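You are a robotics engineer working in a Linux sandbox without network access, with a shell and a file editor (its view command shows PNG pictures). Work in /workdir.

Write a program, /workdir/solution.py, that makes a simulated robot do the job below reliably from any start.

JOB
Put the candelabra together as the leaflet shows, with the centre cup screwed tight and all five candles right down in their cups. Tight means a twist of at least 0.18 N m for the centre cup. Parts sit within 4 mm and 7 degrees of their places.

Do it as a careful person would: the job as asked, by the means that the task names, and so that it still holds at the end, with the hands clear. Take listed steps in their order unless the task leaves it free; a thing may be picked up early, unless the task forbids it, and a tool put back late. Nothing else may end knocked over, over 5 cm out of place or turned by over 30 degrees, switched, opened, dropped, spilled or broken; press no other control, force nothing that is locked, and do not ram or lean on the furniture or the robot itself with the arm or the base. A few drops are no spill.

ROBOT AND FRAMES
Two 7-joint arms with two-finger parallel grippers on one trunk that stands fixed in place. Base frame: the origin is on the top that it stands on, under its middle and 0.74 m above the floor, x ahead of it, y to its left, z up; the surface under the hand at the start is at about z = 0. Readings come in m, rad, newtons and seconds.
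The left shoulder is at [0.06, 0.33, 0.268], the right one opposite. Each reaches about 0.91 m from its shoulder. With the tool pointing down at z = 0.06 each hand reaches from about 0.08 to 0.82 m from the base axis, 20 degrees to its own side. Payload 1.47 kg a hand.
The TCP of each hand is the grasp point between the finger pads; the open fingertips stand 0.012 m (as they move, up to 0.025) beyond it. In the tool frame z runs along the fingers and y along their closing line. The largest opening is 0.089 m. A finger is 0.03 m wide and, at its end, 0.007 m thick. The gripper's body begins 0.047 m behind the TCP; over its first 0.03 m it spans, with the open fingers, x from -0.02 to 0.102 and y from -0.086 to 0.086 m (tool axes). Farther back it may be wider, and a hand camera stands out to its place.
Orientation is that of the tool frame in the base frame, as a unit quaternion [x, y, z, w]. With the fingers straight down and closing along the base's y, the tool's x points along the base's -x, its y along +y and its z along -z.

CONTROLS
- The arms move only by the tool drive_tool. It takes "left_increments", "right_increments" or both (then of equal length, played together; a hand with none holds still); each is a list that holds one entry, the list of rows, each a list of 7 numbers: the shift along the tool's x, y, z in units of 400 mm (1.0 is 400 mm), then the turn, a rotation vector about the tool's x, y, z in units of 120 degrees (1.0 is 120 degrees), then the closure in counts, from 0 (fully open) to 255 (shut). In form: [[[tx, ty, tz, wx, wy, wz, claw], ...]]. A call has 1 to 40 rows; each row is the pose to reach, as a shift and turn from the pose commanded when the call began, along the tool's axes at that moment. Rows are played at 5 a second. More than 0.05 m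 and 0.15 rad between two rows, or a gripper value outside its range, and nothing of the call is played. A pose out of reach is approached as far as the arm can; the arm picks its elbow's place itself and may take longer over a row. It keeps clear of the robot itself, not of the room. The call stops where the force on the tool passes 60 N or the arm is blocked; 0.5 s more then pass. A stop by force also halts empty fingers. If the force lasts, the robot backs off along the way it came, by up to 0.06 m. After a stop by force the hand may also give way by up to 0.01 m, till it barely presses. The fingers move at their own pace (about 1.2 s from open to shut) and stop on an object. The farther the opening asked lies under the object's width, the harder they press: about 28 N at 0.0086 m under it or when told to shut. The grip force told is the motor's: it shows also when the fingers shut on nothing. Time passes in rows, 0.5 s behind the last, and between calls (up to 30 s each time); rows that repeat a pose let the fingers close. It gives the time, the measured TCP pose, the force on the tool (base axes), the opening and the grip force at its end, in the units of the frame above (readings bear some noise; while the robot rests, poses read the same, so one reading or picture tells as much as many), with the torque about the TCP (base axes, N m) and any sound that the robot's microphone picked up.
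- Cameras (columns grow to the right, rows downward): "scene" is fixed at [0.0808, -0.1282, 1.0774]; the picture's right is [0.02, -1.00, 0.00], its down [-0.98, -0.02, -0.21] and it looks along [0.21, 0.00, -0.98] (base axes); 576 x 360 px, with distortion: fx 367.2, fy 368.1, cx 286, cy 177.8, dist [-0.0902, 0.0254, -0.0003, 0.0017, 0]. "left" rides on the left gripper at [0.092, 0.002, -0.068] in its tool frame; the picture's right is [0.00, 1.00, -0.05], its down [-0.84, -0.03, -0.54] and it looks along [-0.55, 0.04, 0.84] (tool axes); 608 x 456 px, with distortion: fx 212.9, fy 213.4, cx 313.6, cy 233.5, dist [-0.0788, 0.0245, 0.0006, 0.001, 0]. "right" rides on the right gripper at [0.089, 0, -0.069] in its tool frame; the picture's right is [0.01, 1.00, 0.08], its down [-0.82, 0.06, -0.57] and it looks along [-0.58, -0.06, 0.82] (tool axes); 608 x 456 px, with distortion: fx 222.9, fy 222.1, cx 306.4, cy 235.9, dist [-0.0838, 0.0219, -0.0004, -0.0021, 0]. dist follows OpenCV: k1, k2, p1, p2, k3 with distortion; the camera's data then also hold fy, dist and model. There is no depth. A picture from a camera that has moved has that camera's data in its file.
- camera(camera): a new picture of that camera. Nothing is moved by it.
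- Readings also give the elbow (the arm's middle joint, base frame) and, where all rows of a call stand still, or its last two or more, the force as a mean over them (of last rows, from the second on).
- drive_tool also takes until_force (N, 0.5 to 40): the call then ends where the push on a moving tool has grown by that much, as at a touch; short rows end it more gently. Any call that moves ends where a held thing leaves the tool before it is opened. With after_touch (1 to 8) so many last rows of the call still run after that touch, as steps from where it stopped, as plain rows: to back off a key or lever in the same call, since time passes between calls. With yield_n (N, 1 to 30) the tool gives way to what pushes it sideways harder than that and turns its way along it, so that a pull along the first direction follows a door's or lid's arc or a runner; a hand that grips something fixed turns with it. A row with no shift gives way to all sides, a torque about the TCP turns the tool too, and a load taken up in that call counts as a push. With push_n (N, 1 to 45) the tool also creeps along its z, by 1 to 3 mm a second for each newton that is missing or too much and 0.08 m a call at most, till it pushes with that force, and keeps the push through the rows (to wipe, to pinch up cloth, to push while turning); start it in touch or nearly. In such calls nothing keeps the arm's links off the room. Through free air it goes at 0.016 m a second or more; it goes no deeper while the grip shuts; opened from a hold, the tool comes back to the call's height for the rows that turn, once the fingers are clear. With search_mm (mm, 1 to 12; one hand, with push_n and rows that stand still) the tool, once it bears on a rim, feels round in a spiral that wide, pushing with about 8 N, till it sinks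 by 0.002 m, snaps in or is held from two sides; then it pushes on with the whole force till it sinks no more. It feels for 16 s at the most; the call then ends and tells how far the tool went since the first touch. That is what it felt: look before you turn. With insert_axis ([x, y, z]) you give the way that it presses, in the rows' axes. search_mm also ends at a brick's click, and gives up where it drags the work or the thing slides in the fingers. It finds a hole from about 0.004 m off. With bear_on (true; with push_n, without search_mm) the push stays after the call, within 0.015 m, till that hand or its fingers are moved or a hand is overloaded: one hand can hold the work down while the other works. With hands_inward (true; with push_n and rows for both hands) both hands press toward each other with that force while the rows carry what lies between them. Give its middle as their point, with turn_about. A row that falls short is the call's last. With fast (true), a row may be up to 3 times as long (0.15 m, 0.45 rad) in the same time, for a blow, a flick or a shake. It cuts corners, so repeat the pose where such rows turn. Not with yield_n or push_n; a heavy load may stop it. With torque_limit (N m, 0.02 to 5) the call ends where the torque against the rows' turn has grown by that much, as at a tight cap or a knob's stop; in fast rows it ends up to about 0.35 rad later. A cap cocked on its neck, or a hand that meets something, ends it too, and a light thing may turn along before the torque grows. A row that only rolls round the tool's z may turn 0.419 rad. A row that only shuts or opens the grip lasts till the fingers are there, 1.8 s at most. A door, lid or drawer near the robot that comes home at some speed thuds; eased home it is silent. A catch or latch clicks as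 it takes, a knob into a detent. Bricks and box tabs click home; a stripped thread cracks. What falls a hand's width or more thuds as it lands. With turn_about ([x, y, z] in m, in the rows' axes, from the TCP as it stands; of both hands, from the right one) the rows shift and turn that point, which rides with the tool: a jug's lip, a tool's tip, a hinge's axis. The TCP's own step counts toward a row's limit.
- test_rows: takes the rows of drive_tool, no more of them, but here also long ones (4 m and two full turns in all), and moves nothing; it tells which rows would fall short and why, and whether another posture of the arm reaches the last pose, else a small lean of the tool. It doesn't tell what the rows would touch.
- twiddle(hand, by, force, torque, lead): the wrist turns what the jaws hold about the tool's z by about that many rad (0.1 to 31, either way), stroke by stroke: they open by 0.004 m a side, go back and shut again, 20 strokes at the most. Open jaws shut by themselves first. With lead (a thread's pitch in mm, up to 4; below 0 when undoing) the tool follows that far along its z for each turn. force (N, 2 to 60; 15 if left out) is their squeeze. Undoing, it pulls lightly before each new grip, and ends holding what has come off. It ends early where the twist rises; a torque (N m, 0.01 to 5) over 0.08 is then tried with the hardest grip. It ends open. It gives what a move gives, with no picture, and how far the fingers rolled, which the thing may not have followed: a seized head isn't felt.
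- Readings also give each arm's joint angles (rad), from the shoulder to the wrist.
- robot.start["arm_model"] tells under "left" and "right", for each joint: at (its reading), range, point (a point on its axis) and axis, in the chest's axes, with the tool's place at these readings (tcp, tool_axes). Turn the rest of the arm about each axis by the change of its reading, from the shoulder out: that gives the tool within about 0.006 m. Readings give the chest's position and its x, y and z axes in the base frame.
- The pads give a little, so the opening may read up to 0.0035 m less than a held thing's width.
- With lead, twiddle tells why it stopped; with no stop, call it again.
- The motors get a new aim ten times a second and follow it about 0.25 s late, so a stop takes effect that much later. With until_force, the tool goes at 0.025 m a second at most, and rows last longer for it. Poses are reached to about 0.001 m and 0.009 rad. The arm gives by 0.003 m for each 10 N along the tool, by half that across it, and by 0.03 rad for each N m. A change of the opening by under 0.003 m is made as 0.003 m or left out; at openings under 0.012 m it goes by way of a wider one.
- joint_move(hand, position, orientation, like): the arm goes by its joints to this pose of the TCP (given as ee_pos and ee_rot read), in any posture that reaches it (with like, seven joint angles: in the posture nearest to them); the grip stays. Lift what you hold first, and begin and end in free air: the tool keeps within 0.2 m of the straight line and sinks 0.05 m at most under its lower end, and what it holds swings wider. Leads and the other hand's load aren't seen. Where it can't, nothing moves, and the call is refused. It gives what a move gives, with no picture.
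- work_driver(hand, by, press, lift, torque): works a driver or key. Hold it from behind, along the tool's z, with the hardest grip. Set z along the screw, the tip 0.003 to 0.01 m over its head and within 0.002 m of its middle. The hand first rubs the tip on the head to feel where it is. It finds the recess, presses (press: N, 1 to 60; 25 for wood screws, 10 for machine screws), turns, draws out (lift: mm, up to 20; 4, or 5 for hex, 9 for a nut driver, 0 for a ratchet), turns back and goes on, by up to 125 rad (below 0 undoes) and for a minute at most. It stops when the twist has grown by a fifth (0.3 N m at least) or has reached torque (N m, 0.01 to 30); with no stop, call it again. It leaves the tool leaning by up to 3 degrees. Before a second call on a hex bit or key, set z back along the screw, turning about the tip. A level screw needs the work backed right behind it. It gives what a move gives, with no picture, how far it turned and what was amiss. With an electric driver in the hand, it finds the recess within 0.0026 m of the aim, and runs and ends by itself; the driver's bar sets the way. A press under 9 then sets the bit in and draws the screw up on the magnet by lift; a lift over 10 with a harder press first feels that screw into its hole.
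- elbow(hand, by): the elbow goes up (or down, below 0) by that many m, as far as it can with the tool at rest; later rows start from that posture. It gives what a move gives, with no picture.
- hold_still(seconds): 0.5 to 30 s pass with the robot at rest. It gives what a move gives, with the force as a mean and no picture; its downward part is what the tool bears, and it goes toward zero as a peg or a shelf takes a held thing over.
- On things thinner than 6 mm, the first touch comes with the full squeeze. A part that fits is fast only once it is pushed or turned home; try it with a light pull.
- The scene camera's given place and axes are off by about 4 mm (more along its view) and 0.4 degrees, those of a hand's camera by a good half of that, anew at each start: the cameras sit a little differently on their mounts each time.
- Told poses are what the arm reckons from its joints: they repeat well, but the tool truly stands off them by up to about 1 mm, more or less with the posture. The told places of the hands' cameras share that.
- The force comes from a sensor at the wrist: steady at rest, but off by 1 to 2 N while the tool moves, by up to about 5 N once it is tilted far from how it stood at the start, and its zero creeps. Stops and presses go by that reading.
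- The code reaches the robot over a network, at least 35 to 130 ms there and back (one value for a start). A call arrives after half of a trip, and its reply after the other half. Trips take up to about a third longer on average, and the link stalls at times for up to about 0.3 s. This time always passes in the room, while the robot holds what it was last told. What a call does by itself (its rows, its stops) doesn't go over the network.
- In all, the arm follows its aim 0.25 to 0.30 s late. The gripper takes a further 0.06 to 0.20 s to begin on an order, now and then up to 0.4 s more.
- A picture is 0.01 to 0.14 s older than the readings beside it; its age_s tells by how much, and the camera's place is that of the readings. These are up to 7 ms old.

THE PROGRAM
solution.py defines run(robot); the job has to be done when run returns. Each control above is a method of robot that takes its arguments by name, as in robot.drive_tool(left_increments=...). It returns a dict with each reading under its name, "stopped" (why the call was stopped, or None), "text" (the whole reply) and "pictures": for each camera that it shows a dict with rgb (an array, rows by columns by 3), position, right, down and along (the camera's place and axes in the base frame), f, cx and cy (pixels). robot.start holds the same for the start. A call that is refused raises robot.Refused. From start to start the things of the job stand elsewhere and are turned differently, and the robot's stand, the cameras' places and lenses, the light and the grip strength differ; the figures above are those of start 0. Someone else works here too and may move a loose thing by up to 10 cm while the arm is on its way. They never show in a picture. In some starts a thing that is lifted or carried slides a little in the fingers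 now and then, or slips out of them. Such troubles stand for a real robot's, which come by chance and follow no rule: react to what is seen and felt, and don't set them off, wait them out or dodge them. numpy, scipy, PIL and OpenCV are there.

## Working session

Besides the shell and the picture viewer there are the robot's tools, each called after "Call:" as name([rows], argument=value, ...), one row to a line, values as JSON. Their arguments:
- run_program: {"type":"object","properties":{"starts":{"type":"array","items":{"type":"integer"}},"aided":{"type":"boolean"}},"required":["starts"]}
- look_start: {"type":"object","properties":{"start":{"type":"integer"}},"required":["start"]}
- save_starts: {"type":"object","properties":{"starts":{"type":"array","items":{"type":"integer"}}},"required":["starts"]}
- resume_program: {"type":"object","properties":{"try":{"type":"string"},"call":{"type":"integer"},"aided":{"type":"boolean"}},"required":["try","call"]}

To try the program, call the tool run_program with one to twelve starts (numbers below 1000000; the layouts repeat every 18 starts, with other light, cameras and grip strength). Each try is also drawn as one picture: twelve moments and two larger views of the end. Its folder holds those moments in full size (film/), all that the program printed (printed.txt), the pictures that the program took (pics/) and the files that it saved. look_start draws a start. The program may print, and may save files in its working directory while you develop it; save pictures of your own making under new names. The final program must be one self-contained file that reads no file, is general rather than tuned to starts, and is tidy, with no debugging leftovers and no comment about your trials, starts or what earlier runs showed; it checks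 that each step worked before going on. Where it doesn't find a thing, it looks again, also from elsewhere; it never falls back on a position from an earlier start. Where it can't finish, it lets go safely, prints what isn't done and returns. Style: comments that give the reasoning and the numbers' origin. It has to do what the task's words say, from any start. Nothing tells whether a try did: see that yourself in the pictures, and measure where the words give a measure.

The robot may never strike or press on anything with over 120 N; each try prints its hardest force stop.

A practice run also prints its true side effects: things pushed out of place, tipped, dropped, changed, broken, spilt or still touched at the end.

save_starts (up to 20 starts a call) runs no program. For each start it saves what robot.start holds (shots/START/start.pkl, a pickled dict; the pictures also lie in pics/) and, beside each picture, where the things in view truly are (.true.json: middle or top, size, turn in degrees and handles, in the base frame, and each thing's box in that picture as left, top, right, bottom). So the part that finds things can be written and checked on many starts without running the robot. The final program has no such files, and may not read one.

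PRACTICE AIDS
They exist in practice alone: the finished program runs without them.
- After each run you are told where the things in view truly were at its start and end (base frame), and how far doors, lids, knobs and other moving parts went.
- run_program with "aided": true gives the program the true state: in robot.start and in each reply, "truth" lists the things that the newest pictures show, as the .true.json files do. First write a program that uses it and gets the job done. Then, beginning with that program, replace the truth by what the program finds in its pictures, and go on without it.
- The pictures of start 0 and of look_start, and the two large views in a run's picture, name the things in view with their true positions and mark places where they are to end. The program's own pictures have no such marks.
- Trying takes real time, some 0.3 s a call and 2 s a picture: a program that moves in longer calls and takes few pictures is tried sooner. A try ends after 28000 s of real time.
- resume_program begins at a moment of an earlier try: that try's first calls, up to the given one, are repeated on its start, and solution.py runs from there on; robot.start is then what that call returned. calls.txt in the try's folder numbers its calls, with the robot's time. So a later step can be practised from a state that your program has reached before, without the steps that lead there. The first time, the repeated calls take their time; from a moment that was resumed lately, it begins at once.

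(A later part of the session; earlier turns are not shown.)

```bash
cd /workdir && cat src/p4_find.py src/p5_look.py
```

```text
# ---------------------------------------------------------------------------
# Finding the parts
# ---------------------------------------------------------------------------

UPRIGHT, LYING, INVERTED = np.eye(4), turn(X, np.pi / 2), turn(X, np.pi)
# How each part can rest, and the turn about the vertical after which it looks the same from afar (0: round).
TOPPLED = [(turn(X, roll * DEG), 2 * np.pi) for roll in (77.5, 101.5)]  # a branch rocks over its sockets' flanges
FELLED = [(LYING @ turn(X, prop), 2 * np.pi) for prop in (0, 0.3, -0.3)]  # a candle may have one end on its block
RESTS = {FOOT: [(UPRIGHT, 0)],
         LONG: [(UPRIGHT, np.pi), (INVERTED, np.pi), *TOPPLED],
         SHORT: [(UPRIGHT, np.pi), (INVERTED, np.pi), *TOPPLED],
         CANDLE: [(UPRIGHT, 0), *FELLED],
         PAN: [(UPRIGHT, 0), (INVERTED, 0)],
         CUP: [(UPRIGHT, 0), (INVERTED, 0), (LYING, 2 * np.pi)],
         BEAD: [(UPRIGHT, 0), (LYING, np.pi)]}


def rested(shape, poses, level):
    """The poses raised or lowered till the part's lowest point is at that level."""
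    return shift((level - carry(poses, shape.points)[..., 2].min(-1))[..., None] * Z) @ poses


def may_be(colour, tints):
    """Which tints may be of that colour. The ranges overlap, since hues and light vary."""
    # Redness is about 0.65 for wax and 0.05 for metal; yellowness about 0.75 for brass and 0.3 for silver.
    redness, yellowness = tints[..., 0] - 0.4 * tints[..., 1], tints[..., 1]
    return {"red": redness > 0.32, "gold": (redness < 0.45) & (yellowness > 0.42),
            "silver": (redness < 0.3) & (yellowness < 0.65)}[colour]


def has_its_colour(thing, views):
    spots = np.concatenate([sample(np.dstack([view.tints, view.cloth]), view.project(thing.cloud)) for view in views])
    return spots[:, 3].mean() < 0.7 and may_be(thing.shape.colour, np.median(spots[spots[:, 3] < 0.8], 0))


class Plan:
    """The table from above: where do the pictures agree that something stands, and where something red?"""

    CELL = 0.003

    def __init__(self, table, views, known):
        self.table = table
        xs, ys = 0.38 + span(0.48, self.CELL), span(0.85, self.CELL)
        self.cells = lattice(xs, ys, [table.level]).reshape(len(xs), len(ys), 3)
        within = table.inset(self.cells) > 0.02  # the foot of a wall is no part
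        for shoulder in table.shoulders:
            within &= norm((self.cells - shoulder)[..., :2]) > table.BASE
        for thing in known:  # left out, so that a part right beside one still stands out
            low = thing.cloud[thing.cloud[:, 2] < table.level + 0.045]
            near = norm((self.cells - thing.middle)[..., :2]) < thing.shape.radius + 0.01
            within[near] &= cKDTree(low[:, :2]).query(self.cells[near][:, :2])[0] > 5 * MM
        # One slice cuts all that lies on the table, two more cut standing candles.
        points = self.cells[within] + np.array([0.01, 0.035, 0.09])[:, None, None] * Z
        votes = np.zeros(points.shape)
        for view in views:
            pixels = view.project(points)
            steep = unit(view.eye - points)[..., 2] > 0.5  # cloth is hard to tell at a low angle
            framed = view.frames(pixels) & steep
            column, row = pixels[framed].round().astype(int).T
            votes[framed] += np.c_[np.ones(len(row)), view.cloth[row, column], may_be("red", view.tints[row, column])]
        bare, red = np.moveaxis(votes[..., 1:] / (votes[..., :1] + 0.1), -1, 0)
        seen = votes[..., 0] > 0
        solid = seen * (1 - 2.5 * bare).clip(0, None)
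        layers = np.zeros((4, len(xs), len(ys)), np.float32)
        layers[:, within] = seen[0], solid[0], (solid * red)[0], (solid * red)[1:].min(0)
        self.seen, self.solid, self.red_low, self.red_high = layers

    def proposals(self, shape, rest, period, count):
        """The poses at which the part's footprint stands out most from its surroundings, with that contrast."""
        yaws = np.arange(0, period or 1e-3, 0.008 / shape.radius)
        poses = rested(shape, turn(Z, yaws) @ rest @ shift(-shape.middle), 0)
        half = int(shape.radius / self.CELL) + 8
        # Shadows and blur widen what isn't cloth by about two cells.
        layer, halo = (self.solid, 2.3) if shape is not CANDLE else (self.red_low if period else self.red_high, 1)
        scores = []
        for points in carry(poses, shape.points):
            outside = np.ones((2 * half + 1,) * 2, bool)
            outside[tuple((points[:, :2].T / self.CELL).round().astype(int) + half)] = False
            inner = ndimage.binary_fill_holes(ndimage.distance_transform_edt(outside) <= halo)
            ring = ndimage.binary_dilation(inner, iterations=3) & ~inner
            filled, beset, seen = (cv2.filter2D(image, -1, mask / mask.sum())
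                                   for image, mask in ((layer, inner), (layer, ring), (self.seen, ring)))
            scores.append(filled - beset / (seen + 0.05))
        best = ndimage.gaussian_filter(np.max(scores, 0), 1)
        peaks = (best == ndimage.maximum_filter(best, 9)) & (best > 0.1)
        order = np.argsort(-best[peaks])[:count]
        return zip(shift(self.cells[peaks][order]) @ poses[np.argmax(scores, 0)[peaks][order]], best[peaks][order])


def fineness(view, point):
    """Pixels to a metre at that point."""
    return view.focal[0] / norm(point - view.eye)


def clearest(thing, views, count):
    """The views that show the thing whole and largest."""
    def merit(view):
        return (view.shows(thing.cloud).mean() - 0.5) * fineness(view, thing.middle) * unit(view.eye - thing.middle)[2]

    merits = np.array([merit(view) for view in views])
    return [views[i] for i in np.argsort(-merits)[:count] if merits[i] > 0]


def seek(group, views, reach, swing=0.0, others=()):
    """Shift the group along the table and turn it about the vertical to where it agrees best, coarse to fine."""
    pixel = 1 / max(fineness(view, group[0].middle) for view in views)
    radius = max(thing.shape.radius for thing in group)
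    while reach > 1.5 * pixel:
        step = max(reach / 8, pixel)
        x, y, yaw = lattice(span(reach, step), span(reach, step), span(swing, 2 * step / radius)).T
        motions = shift(np.c_[x, y, 0 * x]) @ about(group[0].middle, turn(Z, yaw))
        best = motions[agreement(group, views, motions, others, blur=0.5 * step / pixel, most=150).argmax()]
        for thing in group:
            thing.pose = best @ thing.pose
        reach, swing = 1.4 * step, min(swing, 3 * step / radius)


def track(group, views, others, reach, swing=0.0):
    """Fit things that rest on the table anew, near where they were. Tells how well they agree then."""
    if group[0].shape is CANDLE:  # its lower end may be hidden in the block
        views = [view.near(carry(group[0].pose, 0.1 * Z), 0.075) for view in views]
    seek(group, views, reach, swing, others)
    refine(group, views, [2 * MM, 2 * MM, 0, 0, 0, min(swing, 3 * DEG)], others, reaches=(2.5, 1.5))
    return agreement(group, views, others=others)[0]


def prop_up(thing, views, others):
    """Fit a thing that may lean on another, by ever smaller random trials. Tells how well it agrees then."""
    shape, chance = thing.shape, np.random.default_rng(0)
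    levers = np.sqrt(shape.radius ** 2 - (shape.high - shape.middle) ** 2)
    for reach in np.array([9, 7, 5, 3, 2]) * MM:
        trials = reach * chance.normal(size=(1500, 6)) * np.linspace(0, 1, 1500)[:, None] ** 0.2
        poses = shift(trials[:, :3] * (0.5, 0.5, 1)) @ thing.pose @ about(shape.middle, turn(trials[:, 3:] / levers))
        blur = 0.3 * reach * fineness(views[0], thing.middle)
        thing.pose = poses[agreement([thing], views, poses @ inv(thing.pose), others, blur, most=150).argmax()]
    refine([thing], views, np.r_[[MM] * 3, MM / levers], others,
           frame=thing.pose @ shift(shape.middle), reaches=(2.5, 1.5))
    return track([thing], views, others, 0)


def hugs(thing, others):
    """Whether a thing lies so close to another that it may be no more than that one's edges."""
    tree = cKDTree(thing.cloud)
    return any(norm((other.middle - thing.middle)[:2]) < 0.015 or (tree.query(other.cloud)[0] < 3 * MM).sum() > 12
               for other in others if other is not thing)


def pierces(thing, others):
    """Whether a thing reaches into another, by more than the few points that may where they touch."""
    def sunk(a, b):
        return b.shape.contains(carry(inv(b.pose), a.cloud)).sum()

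    return any(sunk(thing, other) + sunk(other, thing) > 12 for other in others)


def candidates(shape, plan, views, others):
    """Things of this shape that the pictures may show, with their agreement, the likeliest first."""
    found = []
    for rest, period in RESTS[shape]:
        for pose, contrast in plan.proposals(shape, rest, period, 4 if shape.radius > 0.08 else 20):
            thing = Thing(shape, pose)
            shown = clearest(thing, views, 4)
            if shown and has_its_colour(thing, shown):
                seek([thing], shown, 0.012, 0.016 / shape.radius if period else 0)
                # From afar a pan looks the same either way up; upright is the likelier.
                score = agreement([thing], shown)[0] - 0.15 * (rest is INVERTED)
                # Where the map shows something tall, it is more likely a tin; among candles, a corner of their block.
                on_block = any(t.shape is CANDLE and norm((t.middle - thing.middle)[:2]) < 0.035 for t in others)
                doubt = plan.table.height_at(thing.middle) / 2 + 0.3 * hugs(thing, others) + 0.1 * on_block
                found.append((score + 0.3 * contrast - doubt, score, thing))
    return [(score, thing) for _, score, thing in sorted(found, key=lambda entry: -entry[0])]


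# ---------------------------------------------------------------------------
# Looking round
# ---------------------------------------------------------------------------

KIT = {LONG: 1, SHORT: 1, PAN: 4, BEAD: 1, CANDLE: 5, CUP: 1}
BRANCHES = (LONG, SHORT)
# The least agreement at which a part counts as seen: well over half of what it gives in its true place.
SEEN = {FOOT: 0.3, LONG: 0.3, SHORT: 0.3, PAN: 0.5, BEAD: 0.42, CANDLE: 0.47, CUP: 0.28}
STUD_TOP = 0.161


def upright(thing):
    return thing.pose[2, 2] > 0.9


def round_from_above(thing):
    return thing.shape not in BRANCHES and abs(thing.pose[2, 2]) > 0.9


def plumb(arm, point):
    """The tool at that point, straight down and rolled as it is now."""
    return shift(point) @ turn(Z, heading(arm.pose[:3, 1]) - np.pi / 2) @ DOWN


class Lookout(Planner):
    """Finds the parts and keeps their places up to date."""

    def __init__(self, robot):
        super().__init__(robot)
        self.foot, self.built = None, []  # built: the foot and all that is on it

    def look_round(self):
        """Roll each hand on the spot, to learn how far the table extends before the arms go anywhere."""
        for arm in self.arms:
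            start = arm.pose
            for roll in (110 * DEG, -110 * DEG):
                with contextlib.suppress(NoWay):
                    self.travel(arm, start @ turn(Z, roll), yielding=True)
                    self.table.carve(arm.look())

    def survey(self, again):
        """Pictures of the whole table; each time again they are taken from another side."""
        views, bearing = [], again * 2.1 if again else None
        for arm in self.arms[::-1]:
            for row, y in enumerate((0.09, 0.29, 0.5)):
                for x in (0.58, 0.38, 0.18)[::(-1) ** row]:
                    point = np.array([x, np.sign(arm.shoulder[1]) * y, self.table.level])
                    if self.table.inset(point) > 0:
                        view = self.look_at(point, 0.4, [arm], bearing)
                        views.append(view or self.look_at(point, 0.45, None, bearing))
        self.table.place_leaflet()
        return [view for view in views if view]

    def circle(self, point, distances, arms=None):
        """Pictures of a point from all round, one for each distance."""
        views = (self.look_at(point, distance, arms, 2 * np.pi * index / len(distances))
                 for index, distance in enumerate(distances))
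        return [view for view in views if view]

    def identify(self, thing):
        """Tell from close by how a part lies, and how well it agrees then."""
        shape, others = thing.shape, [t for t in self.things if t is not thing]
        close = max(0.2, 2 * shape.radius)
        views = self.circle(thing.middle, [close] * 3) or self.circle(thing.middle, [close + 0.1] * 3)
        # A branch's line is plain from afar; for the small parts every heading is tried.
        stride, swing = (np.pi, 6 * DEG) if shape in BRANCHES else (60 * DEG, 30 * DEG)
        fits = []
        for rest, period in RESTS[shape] if views else ():
            for yaw in heading(thing.pose[:3, 0]) + np.arange(0, period or 1, stride):
                pose = shift(thing.middle) @ turn(Z, yaw) @ rest @ shift(-shape.middle)
                guess = Thing(shape, rested(shape, pose, self.table.level))
                # Unlikely rests have to fit clearly better: on its head (but for a flat pan), or leaning on
                # something (but for a candle, which falls beside its block).
                doubt = 0.06 * (rest is INVERTED and shape is not PAN)
                fits.append((track([guess], views, others, 0.024, swing * bool(period)), doubt, copy.copy(guess)))
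                if shape is not FOOT and fits[-1][0] > 0.4 * max(fit[0] for fit in fits):
                    fits.append((prop_up(guess, views, others), doubt + 0.1 * (shape is not CANDLE), guess))
        possible = [(score, doubt, guess.pose) for score, doubt, guess in fits
                    if guess.cloud[:, 2].min() > self.table.level - 3 * MM and not pierces(guess, others)
                    and (shape.colour == "silver" or has_its_colour(guess, views))]  # silver mirrors what is near
        score, _, thing.pose = max(possible, key=lambda fit: fit[0] - fit[1], default=(0, 0, thing.pose))
        return score

    def find(self, wanted, views, fallen=False):
        """Those parts of the wanted shapes that the pictures show; they join the known things."""
        plan, found = Plan(self.table, views, self.things), []
        for shape in (shape for shape in (FOOT, *KIT) if shape in wanted):
            count, refuted = wanted.count(shape), []
            for score, thing in candidates(shape, plan, views, self.things):
                if count == 0 or len(refuted) == 4:
                    break
                # A fallen part may lie on one of another kind.
                rivals = refuted + [t for t in self.things if t.shape is shape or not fallen]
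                if score < SEEN[shape] / 3 or hugs(thing, rivals):
                    continue
                proposal = copy.copy(thing)
                self.things.append(thing)
                if fallen or shape is CUP or score < SEEN[shape] or not upright(thing):
                    score = self.identify(thing)
                elif shape is CANDLE:  # the holes of its block end 4 mm above the table
                    thing.pose = shift(4 * MM * Z) @ thing.pose
                if score < SEEN[shape] + 0.15 * hugs(thing, self.things):
                    self.things.remove(thing)
                    refuted.append(proposal)
                else:
                    self.table.claim(thing)
                    found.append(thing)
                    count -= 1
        return found

    def has_strayed(self, thing, views):
        """Whether the pictures show that a thing is gone from its place. If it was only nudged, they are followed."""
        shown, others, nudged = clearest(thing, views, 4), [t for t in self.things if t is not thing], copy.copy(thing)
        if len(shown) < 2:
            return False
        score = track([nudged], shown, others, 0.012, 0 if round_from_above(thing) else 0.012 / thing.shape.radius)
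        if score > SEEN[thing.shape] and apart(nudged.pose, thing.pose) > 5 * MM:
            thing.pose = nudged.pose
        return score < 0.8 * SEEN[thing.shape]

    def find_again(self, thing):
        """The pose of a thing that isn't where it was: look close by first, then all over the table."""
        last = thing.middle * (1, 1, 0) + self.table.level * Z
        for attempt in range(4):
            # While the hands look for it, it stays among the obstacles.
            views = self.survey(attempt - 1) if attempt else self.circle(last, [0.42] * 4)
            # In falling, it may have knocked others out of place.
            lost = [thing] + [t for t in self.things if t not in self.built + [thing]
                              and (attempt or norm(t.middle - last) < 0.3) and self.has_strayed(t, views)]
            everything, poses = self.things, {}
            self.things = [t for t in everything if t not in lost + self.built * (thing is self.foot)]
            try:
                found = self.find([t.shape for t in lost], views, fallen=thing is not self.foot)
            finally:
                self.things = everything
            pairs = itertools.product(lost, found)
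            for old, new in sorted(pairs, key=lambda pair: norm(pair[0].middle - pair[1].middle)):
                if old.shape is new.shape and old not in poses and new in found:
                    poses[old] = new.pose
                    found.remove(new)
            for stray in lost[1:]:
                stray.pose = poses.get(stray, stray.pose)
            if thing in poses:
                return poses[thing]
        raise Hopeless(f"the {thing.shape.name} is nowhere to be seen")

    def sight_post(self, views):
        """Find which way the foot's square post faces."""
        post = [view.near(carry(self.foot.pose, 0.125 * Z), 0.03) for view in views]
        poses = self.foot.pose @ turn(Z, np.arange(-45, 45, 3) * DEG)
        scores = [agreement([Thing(FOOT, pose)], post)[0] for pose in poses]
        self.foot.pose = poses[ndimage.gaussian_filter1d(scores, 1, mode="wrap").argmax()]
        refine([self.foot], post, [0, 0, 0, 0, 0, 2 * DEG], reaches=(2, 1.5))

    def circle_post(self, arms=None):
        """Five sides, so that each picture sees the square at another angle."""
        return self.circle(carry(self.foot.pose, 0.13 * Z), (0.22, 0.15, 0.22, 0.15, 0.22), arms)

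    def feel_level(self, arm):
        """Touch the foot's stud with the shut fingers: that gives the table's level."""
        over = plumb(arm, carry(self.foot.pose, (STUD_TOP + fingertip(0)) * Z))
        self.travel(arm, shift(0.02 * Z) @ over)
        arm.open_to(0)
        touched = arm.feel(shift(-0.008 * Z) @ over, 2, step=MM)
        level = place(arm.pose)[2] - fingertip(0) - STUD_TOP
        arm.move(shift(0.03 * Z) @ over)
        if not touched:
            raise Trouble("the foot's stud is not where it was seen")
        self.table.level, self.foot.pose = level, rested(FOOT, self.foot.pose, level)

    def calibrate(self):
        """Learn how each hand's camera sits, from pictures all round the foot."""
        foot, taken = self.foot, []
        for arm in sorted(self.arms, key=lambda arm: norm(arm.shoulder - foot.middle)):
            arm.mount.error = np.eye(4)
            views = self.circle_post([arm])
            if len(views) < 2:
                continue
            seek([foot], views, 0.012)
            for _ in range(2):
                refine([foot], views, [5 * MM, 5 * MM, 5 * MM * (not taken), 0, 0, 0],
                       mount=arm.mount, reaches=(5, 3, 2, 1.5))
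                if not taken:
                    self.sight_post(views)
            if min(agreement([foot], [view])[0] for view in views) < SEEN[FOOT]:
                raise Trouble("the foot can't be made out clearly")
            if not taken:
                self.feel_level(arm)
                refine([foot], views, [2 * MM, 2 * MM, 0, 0, 0, 0], mount=arm.mount)
            taken += views
        self.sight_post(taken)

    def missing(self):
        return list((collections.Counter(KIT) - collections.Counter(t.shape for t in self.things)).elements())

    def take_stock(self):
        """Find the foot, calibrate on it, then find the other parts."""
        views = [arm.first_view for arm in self.arms]
        self.look_round()
        for again in range(4):
            with contextlib.suppress(Trouble):
                views = self.survey(again) + views * (again == 0)
                if not self.built:
                    self.things = []
                    for self.foot in self.find([FOOT], views):
                        self.calibrate()
                        self.built = [self.foot]
                if self.built and len(self.missing()) == len(self.find(self.missing(), views)):
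                    return
        raise Hopeless("not found: " + ", ".join(shape.name for shape in (self.missing() if self.built else [FOOT])))

    def sight_stand(self, views):
        """Bring the place of the foot and all on it up to date. Tells whether it is still about there."""
        if not views:
            return False
        before = [thing.pose for thing in self.built]
        seek(self.built, views, 0.012, others=self.things)
        for thing in self.built:
            if thing.shape in BRANCHES:  # each has 6 degrees of play to either side on the post
                group = [thing] + [t for t in self.built if abs(carry(inv(thing.pose), t.middle)[0]) > 0.05]
                swings = about(thing.middle, turn(Z, span(14 * DEG, 0.5 * DEG)))
                best = swings[agreement(group, views, swings, self.things, blur=1).argmax()]
                for member in group:
                    member.pose = best @ member.pose
                refine(group, views, [0, 0, 0, 0, 0, DEG], self.things, reaches=(2.5, 1.5))
        if track(self.built, views, self.things, 0, DEG * (len(self.built) > 1)) > SEEN[FOOT]:
            return True
        for thing, pose in zip(self.built, before):
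            thing.pose = pose
        return False

    def regain_stand(self):
        """Make sure of the stand's place after a mishap, which may have shifted or turned it."""
        if self.sight_stand(self.circle(self.foot.middle, [0.35] * 2)):
            return
        motion = shift(place(self.find_again(self.foot)) - place(self.foot.pose))
        for thing in self.built:
            thing.pose = motion @ thing.pose
        bare = len(self.built) == 1
        views = self.circle_post() if bare else self.circle(self.foot.middle, [0.35] * 3)
        if views:
            track(self.built, views, self.things, 0.004, 0 if bare else np.pi)
        if not self.sight_stand(views):
            raise Trouble("the foot can't be made out clearly")
        if bare:
            self.sight_post(views)
```

```bash
cd /workdir && sed -n 419,730p runs/057_start1044/printed.txt | cut -c1-220 | head -150
```

```text
* plan #4 drip pan left slant -0 cost 0.71 from [ 0.23 -0.26  0.  ]/0 to [ 0.49 -0.18  0.11]/0 fit (2.0s)
    [342] open_to<take<pick l [ 371.3 -182.4  259.1] e [ 0.4  0.3 -0.2] yaw 54.9 lean 0.1 F [ 0.1  0.4 -0.2] M [-0.06  0.01  0.01] op 74.7 q [ 1.   0.4  0.1  1.4 -0.   1.3 -1.1] t 879.6  
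    [343] travel<park<make_room r [ 428.3 -402.9  354.6] e [1.  0.8 0.1] yaw 91.0 lean 31.8 F [-0.4 -0.6 -0.1] M [ 0.1  -0.04 -0.02] op 49.2 q [-0.4 -0.  -0.1  1.7  0.4  1.8  1.1] t 882.1  
    [344] travel<park<make_room r [ 235.9 -477.4  479.8] e [ 0.   0.4 -0.2] yaw 48.2 lean 0.3 F [-0.3  0.   0.4] M [ 0.01 -0.04  0.03] op 49.2 q [-0.7 -0.7  0.   1.9  0.   1.9  1.6] t 883.7  
    [345] travel<take<pick l [ 233.2 -262.6  230.5] e [ 0.2 -0.1  0.5] yaw -157.5 lean 0.2 F [0.1 0.5 0.1] M [-0.08  0.02  0.01] op 74.7 q [ 1.3  0.5 -0.   1.3  0.   1.3  1.7] t 887.8  
    [346] travel<take<pick l [ 233.  -262.5   84.8] e [0.  0.  0.7] yaw -157.6 lean 0.2 F [-0.1  0.3 -0.5] M [-0.04 -0.01  0.01] op 74.7 q [ 1.3  0.6 -0.   1.5  0.   0.9  1.7] t 889.0  
  [347] look 89 left
* track drip pan 0.93 err [0.2 0.1 0.5] tilt 0.0/0 (0.1s)
    [348] feel<take<pick l [ 232.5 -263.2   24.4] e [ 0.3 -0.3  0.3] yaw -157.6 lean 0.2 F [-0.2  0.5  0.2] M [-0.09 -0.04  0.01] op 74.7 q [ 1.3  0.7 -0.   1.6  0.   0.8  1.7] t 892.9  
    [349] open_to<take<pick l [ 232.6 -262.8   24.2] e [0.4 0.1 0.1] yaw -157.6 lean 0.1 F [-0.2  0.3  0. ] M [-0.05 -0.02  0.01] op 0.0 q [ 1.3  0.7 -0.   1.6  0.   0.8  1.7] t 894.9  
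  TROUBLE the drip pan is not between the fingers as it should be [snap 17]
* ==== recover drip pan after call 349 [snap 18]
    [350] open_to<free_hands<recover l [ 232.7 -262.6   25. ] e [0.5 0.3 0.9] yaw -157.6 lean 0.0 F [-0.4  0.6  2. ] M [-0.02 -0.02  0.03] op 19.5 q [ 1.3  0.7 -0.   1.6  0.   0.8  1.7] t 896.5  
    [351] feel<free_hands<recover l [ 232.2 -263.1   84.2] e [-0.  -0.2  0.1] yaw -157.6 lean 0.1 F [-0.1  0.7  0. ] M [-0.1  -0.02  0.  ] op 20.1 q [ 1.3  0.6 -0.   1.6  0.   0.9  1.7] t 900.3  
    [352] travel<park<make_room l [ 232.1 -262.8  229.6] e [-0.1  0.3 -0.4] yaw -157.6 lean 0.2 F [-0.3  0.5 -0.2] M [-0.07 -0.05  0.  ] op 20.1 q [ 1.3  0.5 -0.   1.3  0.   1.3  1.7] t 901.9  
    [353] travel<park<make_room l [441.   42.2 325. ] e [-0.3 -1.4 -0.1] yaw -168.9 lean 0.4 F [0.2 0.5 0. ] M [-0.07  0.03  0.01] op 20.1 q [ 0.7 -0.  -0.   1.8  0.   1.4  0.8] t 904.4  
    [354] travel<park<make_room l [380.1 329.2 340.1] e [ 0.2 -0.9  0.1] yaw 179.8 lean 0.2 F [-0.1  0.5  0.1] M [-0.08 -0.01  0.01] op 20.1 q [ 0.  -0.5  0.   2.2 -0.   1.5  0. ] t 906.9  
    [355] travel<look_at<<genexpr> r [ 382.8 -382.7  416.5] e [ 1.   1.4 -0.8] yaw 114.1 lean 0.1 F [ 0.  -0.3  0. ] M [0.06 0.01 0.02] op 49.2 q [-0.2 -0.5  0.   1.9  0.   1.7  1. ] t 908.4  
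    [356] travel<look_at<<genexpr> r [ 435.8 -186.9  335.6] e [-0.1 -1.1  0.3] yaw 179.9 lean 0.1 F [ 0.  -0.2  0.4] M [0.05 0.01 0.02] op 49.2 q [ 0.4 -0.3  0.   2.   0.   1.4  0.4] t 910.6  
    [357] open_to<look_at<<genexpr> r [ 436.  -185.6  335.1] e [ 0.1  0.2 -0.2] yaw 179.9 lean 0.2 F [-0.1  0.   0.4] M [ 0.01 -0.01  0.02] op 88.8 q [ 0.4 -0.3  0.   2.   0.   1.4  0.4] t 913.2  
  [358] look 90 right
    [359] travel<look_at<<genexpr> r [ 307.3 -179.6  335.5] e [ 0.3 -0.3  0.2] yaw -0.1 lean 0.0 F [-0.1 -0.5  0.7] M [ 0.09 -0.01  0.03] op 88.8 q [ 0.6 -0.6 -0.   2.3 -0.   1.5 -2.6] t 917.6  
  [360] look 91 right
* track foot 0.61 err [0.7 0.4 1. ] yaw 0.2 tilt 0.0/0 (0.3s)
    [361] travel<look_at<<genexpr> r [ 326.3 -266.4  317.9] e [ 0.  -0.3  0.2] yaw 179.9 lean 0.2 F [ 0.  -0.2  0.3] M [0.03 0.   0.02] op 88.8 q [ 0.2 -0.7  0.   2.4  0.   1.5  0.2] t 922.7  
  [362] look 92 right
    [363] travel<look_at<<genexpr> r [ 235.3 -168.5  317.5] e [-0.2  0.4 -0.2] yaw -89.8 lean 0.1 F [ 0.  -0.5  0.1] M [0.09 0.01 0.02] op 88.8 q [ 0.7 -0.8  0.   2.5  0.   1.5 -0.8] t 925.0  
  [364] look 93 right
    [365] travel<look_at<<genexpr> r [ 251.4 -270.7  330.7] e [-0.  -0.4 -0. ] yaw -29.9 lean 20.0 F [-0.1 -0.4  0. ] M [ 0.08  0.   -0.01] op 88.8 q [ 0.1 -0.7 -0.   2.3  0.2  1.8 -2.5] t 928.1  
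  [366] look 94 right
    [367] travel<look_at<<genexpr> r [ 232.4 -258.1  324.6] e [ 0.2 -0.1 -0.2] yaw -149.7 lean 15.6 F [ 0.1 -0.5  0.3] M [0.08 0.02 0.01] op 88.8 q [ 0.4 -0.8 -0.   2.4 -0.   1.8 -0.1] t 932.0  
    [368] travel<look_at<<genexpr> r [ 228.7 -242.7  330.7] e [-0.3 -0.1 -0. ] yaw 89.8 lean 20.2 F [-0.2 -0.6  0.8] M [ 0.13 -0.01  0.03] op 88.8 q [ 0.7 -0.8  0.   2.4 -0.2  1.8  2.3] t 935.5  
  [369] look 95 right
* candidates drip pan [0.66, 0.5] (0.3s)
    [370] travel<park<make_room r [ 267.3 -313.8  331.8] e [ 0.2 -0.1  0. ] yaw 79.3 lean 9.8 F [ 0.2 -0.6  0.3] M [0.08 0.03 0.01] op 88.8 q [ 0.2 -0.8  0.   2.4 -0.1  1.7  1.9] t 939.2  
    [371] travel<park<make_room r [ 275.3 -408.7  340.4] e [-0.5 -0.1  0.4] yaw 68.2 lean 0.4 F [-0.2 -0.3  0.5] M [ 0.06 -0.03  0.02] op 88.8 q [-0.4 -0.9  0.   2.4  0.   1.6  1.6] t 940.5  
    [372] travel<look_at<<genexpr> l [415.1  96.4 263.6] e [0.  0.7 0.4] yaw 168.7 lean 12.2 F [-0.2  1.3 -0.2] M [-0.2  -0.03 -0.03] op 20.1 q [ 0.6 -0.3  0.   2.2 -0.2  1.1  0.6] t 945.6  
    [373] travel<look_at<<genexpr> l [ 209.8 -145.8  170.1] e [0.7 0.7 0.1] yaw 150.1 lean 19.8 F [0.1 0.6 0.7] M [-0.08  0.04 -0.03] op 20.1 q [ 1.2  0.   0.2  2.3 -0.4  0.6  1.1] t 947.9  
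    [374] travel<look_at<<genexpr> l [ 209.2 -146.7  110.3] e [ 0.1 -0.2  0.3] yaw 150.1 lean 19.8 F [0.1 0.6 0.4] M [-0.07  0.04 -0.03] op 20.1 q [ 1.3  0.2  0.   2.3 -0.5  0.5  1.2] t 949.6  
    [375] open_to<look_at<<genexpr> l [ 209.2 -146.8  110.2] e [ 0.1 -0.3  0.2] yaw 150.1 lean 19.8 F [0.1 0.6 0.3] M [-0.07  0.04 -0.02] op 88.8 q [ 1.3  0.2  0.   2.3 -0.5  0.5  1.2] t 951.6  
  [376] look 96 left
    [377] travel<look_at<<genexpr> l [ 209.2 -146.8  110.2] e [ 0.1 -0.3  0.2] yaw 150.1 lean 19.8 F [-0.2  0.6  0.6] M [-0.06  0.   -0.02] op 88.8 q [ 1.3  0.2  0.   2.3 -0.5  0.5  1.2] t 953.2  
  [378] look 97 left
    [379] travel<look_at<<genexpr> l [ 248.4 -122.3  110.4] e [ 0.5 -0.   0.4] yaw 90.2 lean 20.1 F [ 0.1 -0.4  1. ] M [0.1  0.02 0.  ] op 88.8 q [ 1.1  0.1  0.   2.4  0.4  0.3 -0.8] t 957.2  
  [380] look 98 left
* identify drip pan 0.00 err [0.5 1.  0.5] tilt 0.0/0 (6.4s)
    [381] travel<park<make_room l [ 248.3 -122.8  169.8] e [-0.1 -0.5 -0.2] yaw 90.2 lean 20.0 F [ 0.2 -0.5  0.9] M [ 0.12  0.03 -0.01] op 88.8 q [ 1.1 -0.   0.   2.4  0.3  0.5 -0.7] t 963.6  
    [382] travel<park<make_room l [ 247.8 -122.4  169.5] e [-0.6 -0.1 -0.5] yaw 128.8 lean 20.2 F [ 0.1 -0.2  1.3] M [0.1  0.02 0.  ] op 88.8 q [ 1.1 -0.   0.1  2.4  0.3  0.5 -0. ] t 965.1  
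    [383] travel<park<make_room l [402.   79.3 258. ] e [-0.4 -0.5 -0.6] yaw 151.7 lean 11.3 F [0.  0.1 0.6] M [0.   0.   0.01] op 88.8 q [ 0.6 -0.3  0.   2.3  0.2  1.   0. ] t 967.3  
    [384] travel<park<make_room l [379.2 329.9 340. ] e [-0.7 -0.2  0. ] yaw -179.9 lean 0.3 F [-0.4  0.5  0.1] M [-0.06 -0.06  0.02] op 88.8 q [ 0.  -0.5 -0.   2.2  0.   1.5  0. ] t 968.7  
    [385] travel<look_at<survey r [ 562.6 -103.3  310.9] e [0.1 0.5 0.1] yaw -149.9 lean 19.8 F [-0.2  0.2  0.3] M [-0.04  0.    0.02] op 88.8 q [ 0.3 -0.   0.1  1.9  0.1  0.9 -0.1] t 971.5  
  [386] look 99 right
    [387] travel<look_at<survey r [ 393.  -107.2  311.5] e [-0.8  0.3  0.7] yaw -59.8 lean 19.9 F [ 0.  -0.5  0.1] M [0.08 0.   0.  ] op 88.8 q [ 0.4 -0.3 -0.   2.1  0.3  1.4 -1.8] t 974.4  
  [388] look 100 right
    [389] travel<look_at<survey r [201.8 -86.8 310.3] e [-0.2 -0.  -0.5] yaw 0.2 lean 19.8 F [-0.3 -1.2  0. ] M [ 0.17 -0.03 -0.04] op 88.8 q [ 0.8 -0.5  0.   2.3  0.3  1.6 -2.3] t 976.3  
  [390] look 101 right
    [391] travel<look_at<survey r [ 178.7 -143.1  308.5] e [ 0.   0.1 -0.1] yaw -134.0 lean 16.1 F [-0.1 -0.6  0.7] M [0.11 0.   0.  ] op 88.8 q [ 0.9 -0.6  0.   2.3  0.1  1.7  0.1] t 980.2  
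    [392] travel<look_at<survey r [ 176.5 -198.2  310.5] e [-0.3  0.  -0.3] yaw 90.0 lean 20.0 F [-0.3 -0.6  1.1] M [ 0.16 -0.02  0.03] op 88.8 q [ 1.  -0.8  0.1  2.4 -0.1  1.8  2.6] t 983.7  
  [393] look 102 right
    [394] travel<look_at<survey r [ 376.9 -268.3  310.9] e [ 0.1 -0.3  0.1] yaw 90.0 lean 20.1 F [-0.3 -0.2  0.6] M [ 0.05 -0.03  0.03] op 88.8 q [ 0.4 -0.4 -0.   2.2 -0.3  1.5  2. ] t 985.4  
  [395] look 103 right
    [396] travel<look_at<survey r [ 558.4 -293.3  310.3] e [ 0.4 -0.1 -0.5] yaw 180.0 lean 20.0 F [-0.1  0.4  0.8] M [-0.05  0.03  0.  ] op 88.8 q [ 0.1 -0.2 -0.   2.1 -0.1  0.9  0.1] t 988.7  
  [397] look 104 right
    [398] travel<look_at<survey r [ 576.4 -478.5  311.2] e [-0.4 -0.5  0.4] yaw 89.8 lean 20.0 F [ 0.1 -0.6  0.6] M [0.11 0.01 0.02] op 88.8 q [-0.   0.1 -0.1  1.7 -0.3  1.3  1.5] t 991.4  
  [399] look 105 right
    [400] travel<look_at<survey r [ 397.2 -486.1  310.5] e [-0.3  0.1 -0.3] yaw 29.9 lean 19.7 F [ 0.  -1.2  0.5] M [ 0.19 -0.01 -0.03] op 88.8 q [-0.3 -0.2 -0.   2.  -0.2  1.6  2.4] t 993.5  
  [401] look 106 right
    [402] travel<look_at<survey r [ 201.5 -496.7  310.4] e [-0.5  0.1 -0.4] yaw 0.2 lean 19.9 F [-0.1 -0.6  0.5] M [ 0.1  -0.03 -0.01] op 88.8 q [-0.6 -0.7 -0.   2.4 -0.2  1.7  2.5] t 995.1  
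  [403] look 107 right
    [404] travel<look_at<survey l [551.   89.5 303.6] e [-0.7  1.1 -0.1] yaw -179.8 lean 20.1 F [0.3 1.1 0.1] M [-0.16  0.03 -0.06] op 88.8 q [ 0.4 -0.   0.1  1.9 -0.2  0.9  0.6] t 997.7  
  [405] look 108 left
    [406] travel<look_at<survey l [381.5  61.7 303.3] e [-0.1  0.  -0.4] yaw -90.1 lean 19.8 F [-0.2  1.4 -0.9] M [-0.15 -0.03  0.01] op 88.8 q [ 0.6 -0.   0.3  1.8 -0.2  1.6  2.4] t 1001.6  
  [407] look 109 left
    [408] travel<look_at<survey l [323.8  51.8 300.5] e [ 0.  -0.1 -0. ] yaw 120.4 lean 17.2 F [-0.1  1.1 -1. ] M [-0.12  0.01  0.04] op 88.8 q [ 0.6 -0.1  0.2  1.9 -0.   1.6 -0.2] t 1005.6  
    [409] travel<look_at<survey l [265.1  42.8 303.6] e [-0.6  0.4 -0.1] yaw -30.1 lean 19.9 F [-0.1  0.1 -0.7] M [0.02 0.02 0.03] op 88.8 q [ 0.8 -0.2  0.   2.   0.1  1.7 -2.8] t 1009.3  
  [410] look 110 left
    [411] travel<look_at<survey l [265.2  42.6 420.1] e [ 0.1 -0.2  0.1] yaw -30.0 lean 19.8 F [-0.3  0.6 -0.6] M [-0.07 -0.02  0.04] op 88.8 q [ 0.8 -0.1  0.   1.6  0.1  2.  -2.8] t 1011.9  
    [412] travel<look_at<survey l [203.8 305.1 420.3] e [ 0.1 -0.4  0.3] yaw 24.0 lean 20.3 F [ 0.3 -0.6  0.4] M [ 0.11  0.02 -0.01] op 88.8 q [-0.1 -0.8 -0.   2.1  0.2  2.1 -2.7] t 1013.7  
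    [413] travel<look_at<survey l [204.1 304.9 420. ] e [ 0.4 -0.6  0. ] yaw 30.0 lean 20.1 F [ 0.  -0.5  0.4] M [ 0.08 -0.01 -0.01] op 88.8 q [-0.1 -0.8 -0.   2.1  0.2  2.1 -2.7] t 1014.6  
    [414] travel<look_at<survey l [203.8 305.1 419.9] e [ 0.1 -0.4 -0.1] yaw 29.9 lean 20.1 F [ 0.  -0.6  0.3] M [ 0.09 -0.02 -0.01] op 88.8 q [-0.1 -0.8 -0.   2.1  0.2  2.1 -2.7] t 1015.4  
    [415] travel<look_at<survey l [203.6 306.  303.5] e [-0.1  0.5 -0.2] yaw 29.9 lean 20.3 F [-0.1 -0.4  0.6] M [ 0.07 -0.04  0.  ] op 88.8 q [-0.  -0.9 -0.   2.5  0.1  1.9 -2.7] t 1016.6  
  [416] look 111 left
    [417] travel<look_at<survey l [403.3 306.2 304. ] e [-0.4  0.7  0.3] yaw 29.9 lean 20.1 F [-0.1 -0.4  0.4] M [ 0.07 -0.03  0.01] op 88.8 q [-0.  -0.2 -0.   2.   0.2  1.6 -2.7] t 1019.3  
  [418] look 112 left
    [419] travel<look_at<survey l [554.3 303.1 304.1] e [-0.4  0.3  0.4] yaw 150.0 lean 20.1 F [-0.1  0.6  0.6] M [-0.07  0.   -0.03] op 88.8 q [-0.1 -0.2  0.   2.1  0.2  0.9 -0.7] t 1022.6  
  [420] look 113 left
* candidates drip pan [0.78, 0.61] (0.7s)
    [421] travel<park<make_room r [ 275.9 -408.3  340.3] e [0.1 0.3 0.3] yaw 68.4 lean 0.4 F [-0.3 -0.3  0.6] M [ 0.06 -0.04  0.01] op 88.8 q [-0.4 -0.9  0.   2.4  0.   1.6  1.6] t 1028.3  
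    [422] travel<look_at<<genexpr> l [460.7  32.2 233.1] e [0.4 0.4 0.4] yaw 152.2 lean 14.5 F [0.1 0.7 0.3] M [-0.1   0.01 -0.02] op 88.8 q [ 0.6 -0.1  0.1  2.2 -0.1  0.8  0.2] t 1031.0  
    [423] travel<look_at<<genexpr> l [ 209.1 -147.3  170.4] e [0.1 0.8 0.4] yaw 150.1 lean 20.1 F [0.  0.7 0.4] M [-0.09  0.02 -0.03] op 88.8 q [ 1.3  0.   0.   2.3 -0.4  0.6  1.1] t 1032.9  
    [424] travel<look_at<<genexpr> l [ 208.8 -148.2  110.3] e [-0.2 -0.1  0.3] yaw 150.1 lean 20.1 F [0.1 0.7 0.8] M [-0.08  0.05 -0.03] op 88.8 q [ 1.3  0.2 -0.   2.3 -0.5  0.5  1.2] t 1034.6  
  [425] look 114 left
    [426] travel<park<make_room l [ 208.3 -148.   170.3] e [-0.5  0.2  0.3] yaw 150.1 lean 20.0 F [-0.1  0.5  0.5] M [-0.05  0.01 -0.03] op 88.8 q [ 1.3  0.   0.   2.3 -0.4  0.6  1.1] t 1039.5  
    [427] travel<park<make_room l [416.2  96.1 263.9] e [0.4 0.6 0.5] yaw 168.6 lean 12.0 F [ 0.   0.9 -0.1] M [-0.12 -0.01 -0.01] op 88.8 q [ 0.7 -0.3  0.   2.2 -0.2  1.1  0.6] t 1041.2  
    [428] travel<park<make_room l [379.8 330.5 340.3] e [-0.1  0.4  0.3] yaw 179.9 lean 0.1 F [0.  0.6 0.1] M [-0.09 -0.01  0.01] op 88.8 q [ 0.  -0.5  0.   2.2 -0.   1.5 -0. ] t 1042.7  
    [429] travel<look_at<<genexpr> r [ 319.5 -258.8  290.4] e [-0.4  0.6 -0.6] yaw 78.5 lean 10.4 F [ 0.1 -0.5  0.7] M [0.1  0.   0.01] op 88.8 q [ 0.3 -0.6  0.   2.4 -0.1  1.5  2.1] t 1044.5  
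    [430] travel<look_at<<genexpr> r [246.  -95.2 229.7] e [-0.2  0.  -0.3] yaw 90.0 lean 20.3 F [-0.3 -0.6  1.1] M [ 0.15 -0.03  0.04] op 88.8 q [ 1.  -0.3  0.   2.3 -0.2  1.4  2.7] t 1046.0  
    [431] travel<look_at<<genexpr> r [246.3 -94.8 117. ] e [ 0.1  0.4 -0.1] yaw 89.9 lean 20.0 F [-0.2 -0.3  1.1] M [ 0.1  -0.02  0.03] op 88.8 q [ 1.  -0.2  0.   2.5 -0.2  1.1  2.7] t 1047.2  
  [432] look 115 right
    [433] travel<look_at<<genexpr> r [246.3 -94.8 117.2] e [0.1 0.4 0.1] yaw 89.9 lean 19.9 F [-0.2 -0.4  1.1] M [ 0.12 -0.02  0.03] op 88.8 q [ 1.  -0.2  0.   2.5 -0.2  1.1  2.7] t 1048.9  
  [434] look 116 right
* identify drip pan 0.94 err [0.3 0.3 0.5] tilt 0.0/0 (7.3s)
* find drip pan err [0.3 0.3 0.5] tilt 0.0/0 (8.8s)
* ==== advance drip pan after call 434 [snap 19]
* plan #4 drip pan left slant 62 cost 1.97 from [ 0.25 -0.17  0.  ]/0 to [0.42 0.04 0.  ]/0 carry (10.2s)
    [435] open_to<take<pick l [380.  330.4 340.2] e [0.1 0.3 0.2] yaw 179.9 lean 0.1 F [-0.2  0.4 -0.2] M [-0.05 -0.04  0.02] op 75.6 q [ 0.  -0.5 -0.   2.2 -0.   1.5  0. ] t 1062.0  
    [436] travel<park<make_room r [245.8 -94.8 230.3] e [-0.5 -0.   0.3] yaw 90.1 lean 19.7 F [-0.1 -0.2  1. ] M [0.09 0.01 0.02] op 88.8 q [ 1.  -0.3  0.   2.3 -0.2  1.4  2.7] t 1063.6  
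    [437] travel<park<make_room r [ 361.4 -243.5  282.7] e [-0.1  0.3  0.1] yaw 124.6 lean 10.0 F [-0.2 -0.6  0.4] M [ 0.1  -0.01  0.  ] op 88.8 q [ 0.3 -0.4  0.   2.3 -0.1  1.4  1.3] t 1065.8  
    [438] travel<park<make_room r [ 360.1 -439.8  340.7] e [-0.3 -0.4  0.7] yaw 159.6 lean 0.2 F [-0.1 -0.4  0.3] M [0.06 0.   0.02] op 88.8 q [-0.3 -0.5 -0.   2.2 -0.   1.5  0. ] t 1068.1  
  TROUBLE no free way for the left hand [snap 20]
* ==== recover drip pan after call 438 [snap 21]
    [439] travel<look_at<<genexpr> r [ 434.8 -186.7  335.3] e [-0.4 -0.8  0. ] yaw 179.8 lean 0.1 F [-0.3 -0.1  0.6] M [ 0.02 -0.03  0.01] op 88.8 q [ 0.4 -0.3 -0.   2.   0.   1.4  0.4] t 1074.9  
  [440] look 117 right
    [441] travel<look_at<<genexpr> r [ 306.7 -179.5  335.2] e [ 0.4 -0.1 -0.1] yaw 0.1 lean 0.1 F [ 0.  -0.4  0.6] M [0.06 0.   0.02] op 88.8 q [ 0.6 -0.6 -0.   2.3 -0.   1.5 -2.6] t 1080.2  
  [442] look 118 right
* track foot 0.58 err [0.8 0.4 1. ] yaw 0.2 tilt 0.0/0 (0.3s)
    [443] travel<look_at<<genexpr> r [ 325.3 -175.3  327.6] e [0.6 0.1 0.3] yaw -89.8 lean 0.2 F [-0.4 -0.3  0.7] M [ 0.05 -0.05  0.01] op 88.8 q [ 0.5 -0.6 -0.   2.3 -0.   1.4 -1. ] t 1084.0  
    [444] travel<look_at<<genexpr> r [ 343.4 -171.8  317.6] e [ 0.1  0.1 -0.1] yaw 180.0 lean 0.1 F [-0.1 -0.3  0.6] M [ 0.05 -0.01  0.02] op 88.8 q [ 0.5 -0.5  0.   2.3  0.   1.4  0.5] t 1086.5  
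  [445] look 119 right
    [446] travel<look_at<<genexpr> r [252.2 -74.7 318.2] e [-0.3 -0.1  0.5] yaw -90.0 lean 0.1 F [-0.1 -0.2  0.6] M [ 0.04 -0.01  0.01] op 88.8 q [ 0.9 -0.5  0.   2.3  0.   1.4 -0.7] t 1089.0  
  [447] look 120 right
    [448] travel<look_at<<genexpr> r [ 197.7 -165.4  318.5] e [0.2 0.  0.5] yaw 0.0 lean 19.8 F [ 0.1 -1.1  0.1] M [ 0.15  0.02 -0.05] op 88.8 q [ 0.7 -0.7 -0.   2.4  0.2  1.8 -2.5] t 1092.3  
  [449] look 121 right
    [450] travel<park<make_room r [ 279.8 -350.1  326.7] e [ 0.1 -0.2  0. ] yaw -165.7 lean 10.1 F [-0.5 -0.7  0. ] M [ 0.12 -0.05 -0.01] op 88.8 q [-0.2 -0.8 -0.   2.4  0.1  1.7 -0.4] t 1096.0  
    [451] travel<park<make_room r [ 174.5 -529.6  339.6] e [-0.2 -0.5 -0.4] yaw 28.2 lean 0.1 F [-0.1 -0.2  0.3] M [ 0.04 -0.01  0.01] op 88.8 q [-1.1 -0.9  0.   2.4  0.   1.6  1.6] t 1099.0  
    [452] travel<look_at<<genexpr> l [442.8  49.6 366.9] e [-0.3 -1.3 -0.3] yaw 135.0 lean 0.0 F [ 0.   0.6 -0.3] M [-0.08  0.01  0.02] op 75.6 q [ 0.5 -0.   0.1  1.6  0.   1.5 -0.2] t 1100.5  
    [453] travel<look_at<<genexpr> l [ 248.4 -254.1  313.4] e [0.7 0.3 0.2] yaw 90.2 lean 0.1 F [ 0.2  0.5 -0.2] M [-0.08  0.03  0.02] op 75.6 q [ 1.2  0.5  0.   1.1 -0.   1.5 -0.3] t 1102.8  
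    [454] open_to<look_at<<genexpr> l [ 247.4 -254.6  313.5] e [-0.3 -0.2  0.3] yaw 90.2 lean 0.2 F [-0.2  0.6  0.1] M [-0.09 -0.03  0.02] op 88.8 q [ 1.2  0.5  0.   1.1 -0.   1.5 -0.3] t 1104.9  
  [455] look 122 left
* candidates drip pan [0.72, 0.57] (0.5s)
    [456] travel<park<make_room r [ 235.9 -477.8  480.4] e [ 0.  -0.   0.4] yaw 48.3 lean 0.3 F [-0.3  0.   0.5] M [ 0.02 -0.02  0.01] op 88.8 q [-0.7 -0.7  0.   1.9  0.   1.9  1.6] t 1109.0  
    [457] travel<look_at<<genexpr> l [ 248.6 -206.   269.8] e [-0.   0.1  0. ] yaw 86.2 lean 8.5 F [0.1 0.7 0. ] M [-0.1   0.01  0.  ] op 88.8 q [ 1.3  0.3  0.   1.6 -0.2  1.2 -0.3] t 1110.9  
    [458] travel<look_at<<genexpr> l [ 230.1 -131.8  210.9] e [-0.3  0.2 -0.5] yaw 78.9 lean 14.6 F [-0.1  1.1  0.1] M [-0.16 -0.02 -0.04] op 88.8 q [ 1.3  0.   0.   2.1 -0.3  0.9 -0.3] t 1112.2  
    [459] travel<look_at<<genexpr> l [ 230.4 -131.9  211.8] e [-0.   0.1  0.4] yaw 167.4 lean 14.6 F [0.  1.  0.1] M [-0.13  0.   -0.03] op 88.8 q [ 1.2  0.   0.1  2.1 -0.3  0.9  1.3] t 1114.8  
    [460] travel<look_at<<genexpr> l [ 208.9 -148.4  110.7] e [-0.2 -0.4  0.7] yaw 150.0 lean 20.3 F [-0.2  1.   0.6] M [-0.12  0.   -0.03] op 88.8 q [ 1.2  0.2  0.1  2.3 -0.6  0.5  1.3] t 1116.0  
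  [461] look 123 left
    [462] travel<park<make_room r [ 275.9 -407.9  340.2] e [0.1 0.7 0.2] yaw 68.2 lean 0.1 F [-0.5 -0.7  0.4] M [ 0.12 -0.06  0.02] op 88.8 q [-0.4 -0.9  0.   2.4  0.   1.6  1.6] t 1118.4  
    [463] travel<look_at<<genexpr> l [ 208.7 -148.2  110. ] e [-0.4 -0.2  0. ] yaw 150.1 lean 20.3 F [0.1 0.8 0.6] M [-0.1   0.04 -0.03] op 88.8 q [ 1.2  0.2  0.1  2.3 -0.6  0.5  1.3] t 1119.2  
  [464] look 124 left
    [465] travel<look_at<<genexpr> l [ 208.7 -148.2  110. ] e [-0.4 -0.2  0. ] yaw 150.1 lean 20.3 F [0.1 0.8 0.5] M [-0.09  0.04 -0.03] op 88.8 q [ 1.2  0.2  0.1  2.3 -0.6  0.5  1.3] t 1120.9  
  [466] look 125 left
* identify drip pan 0.00 err [ 0.5 -0.5  0.5] tilt 0.0/0 (4.4s)
    [467] travel<park<make_room l [ 208.5 -147.3  169.8] e [-0.2  0.9 -0.2] yaw 150.1 lean 20.3 F [0.3 0.5 0.4] M [-0.07  0.05 -0.04] op 88.8 q [ 1.2  0.   0.1  2.3 -0.4  0.6  1.1] t 1126.3  
    [468] travel<park<make_room l [415.4  94.5 263.3] e [-0.7 -1.3 -0. ] yaw 168.6 lean 12.7 F [ 0.1  1.  -0.2] M [-0.14  0.01 -0.02] op 88.8 q [ 0.6 -0.3  0.   2.2 -0.2  1.   0.6] t 1128.5  
    [469] travel<park<make_room l [380.3 329.6 340. ] e [ 0.4 -0.5  0. ] yaw -179.9 lean 0.1 F [ 0.1  0.5 -0.2] M [-0.07  0.01  0.02] op 88.8 q [ 0.  -0.5 -0.   2.2 -0.   1.5  0. ] t 1130.7  
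    [470] travel<look_at<survey r [ 562.6 -103.7  310.9] e [0.1 0.1 0.1] yaw -149.9 lean 20.1 F [-0.3  0.   0.6] M [0.   0.01 0.02] op 88.8 q [ 0.3 -0.   0.1  1.9  0.1  0.9 -0.1] t 1133.7  
  [471] look 126 right
    [472] travel<look_at<survey r [ 393.1 -107.2  310.4] e [-0.7  0.3 -0.4] yaw -60.0 lean 19.9 F [-0.3 -0.4 -0.2] M [ 0.08 -0.02 -0.01] op 88.8 q [ 0.4 -0.3 -0.   2.1  0.4  1.4 -1.8] t 1136.6  
  [473] look 127 right
    [474] travel<look_at<survey r [201.7 -86.9 310.8] e [-0.3 -0.1 -0. ] yaw 0.1 lean 19.7 F [-0.2 -1.2  0.5] M [ 0.19 -0.02 -0.05] op 88.8 q [ 0.8 -0.5  0.   2.3  0.3  1.6 -2.3] t 1138.5  
```

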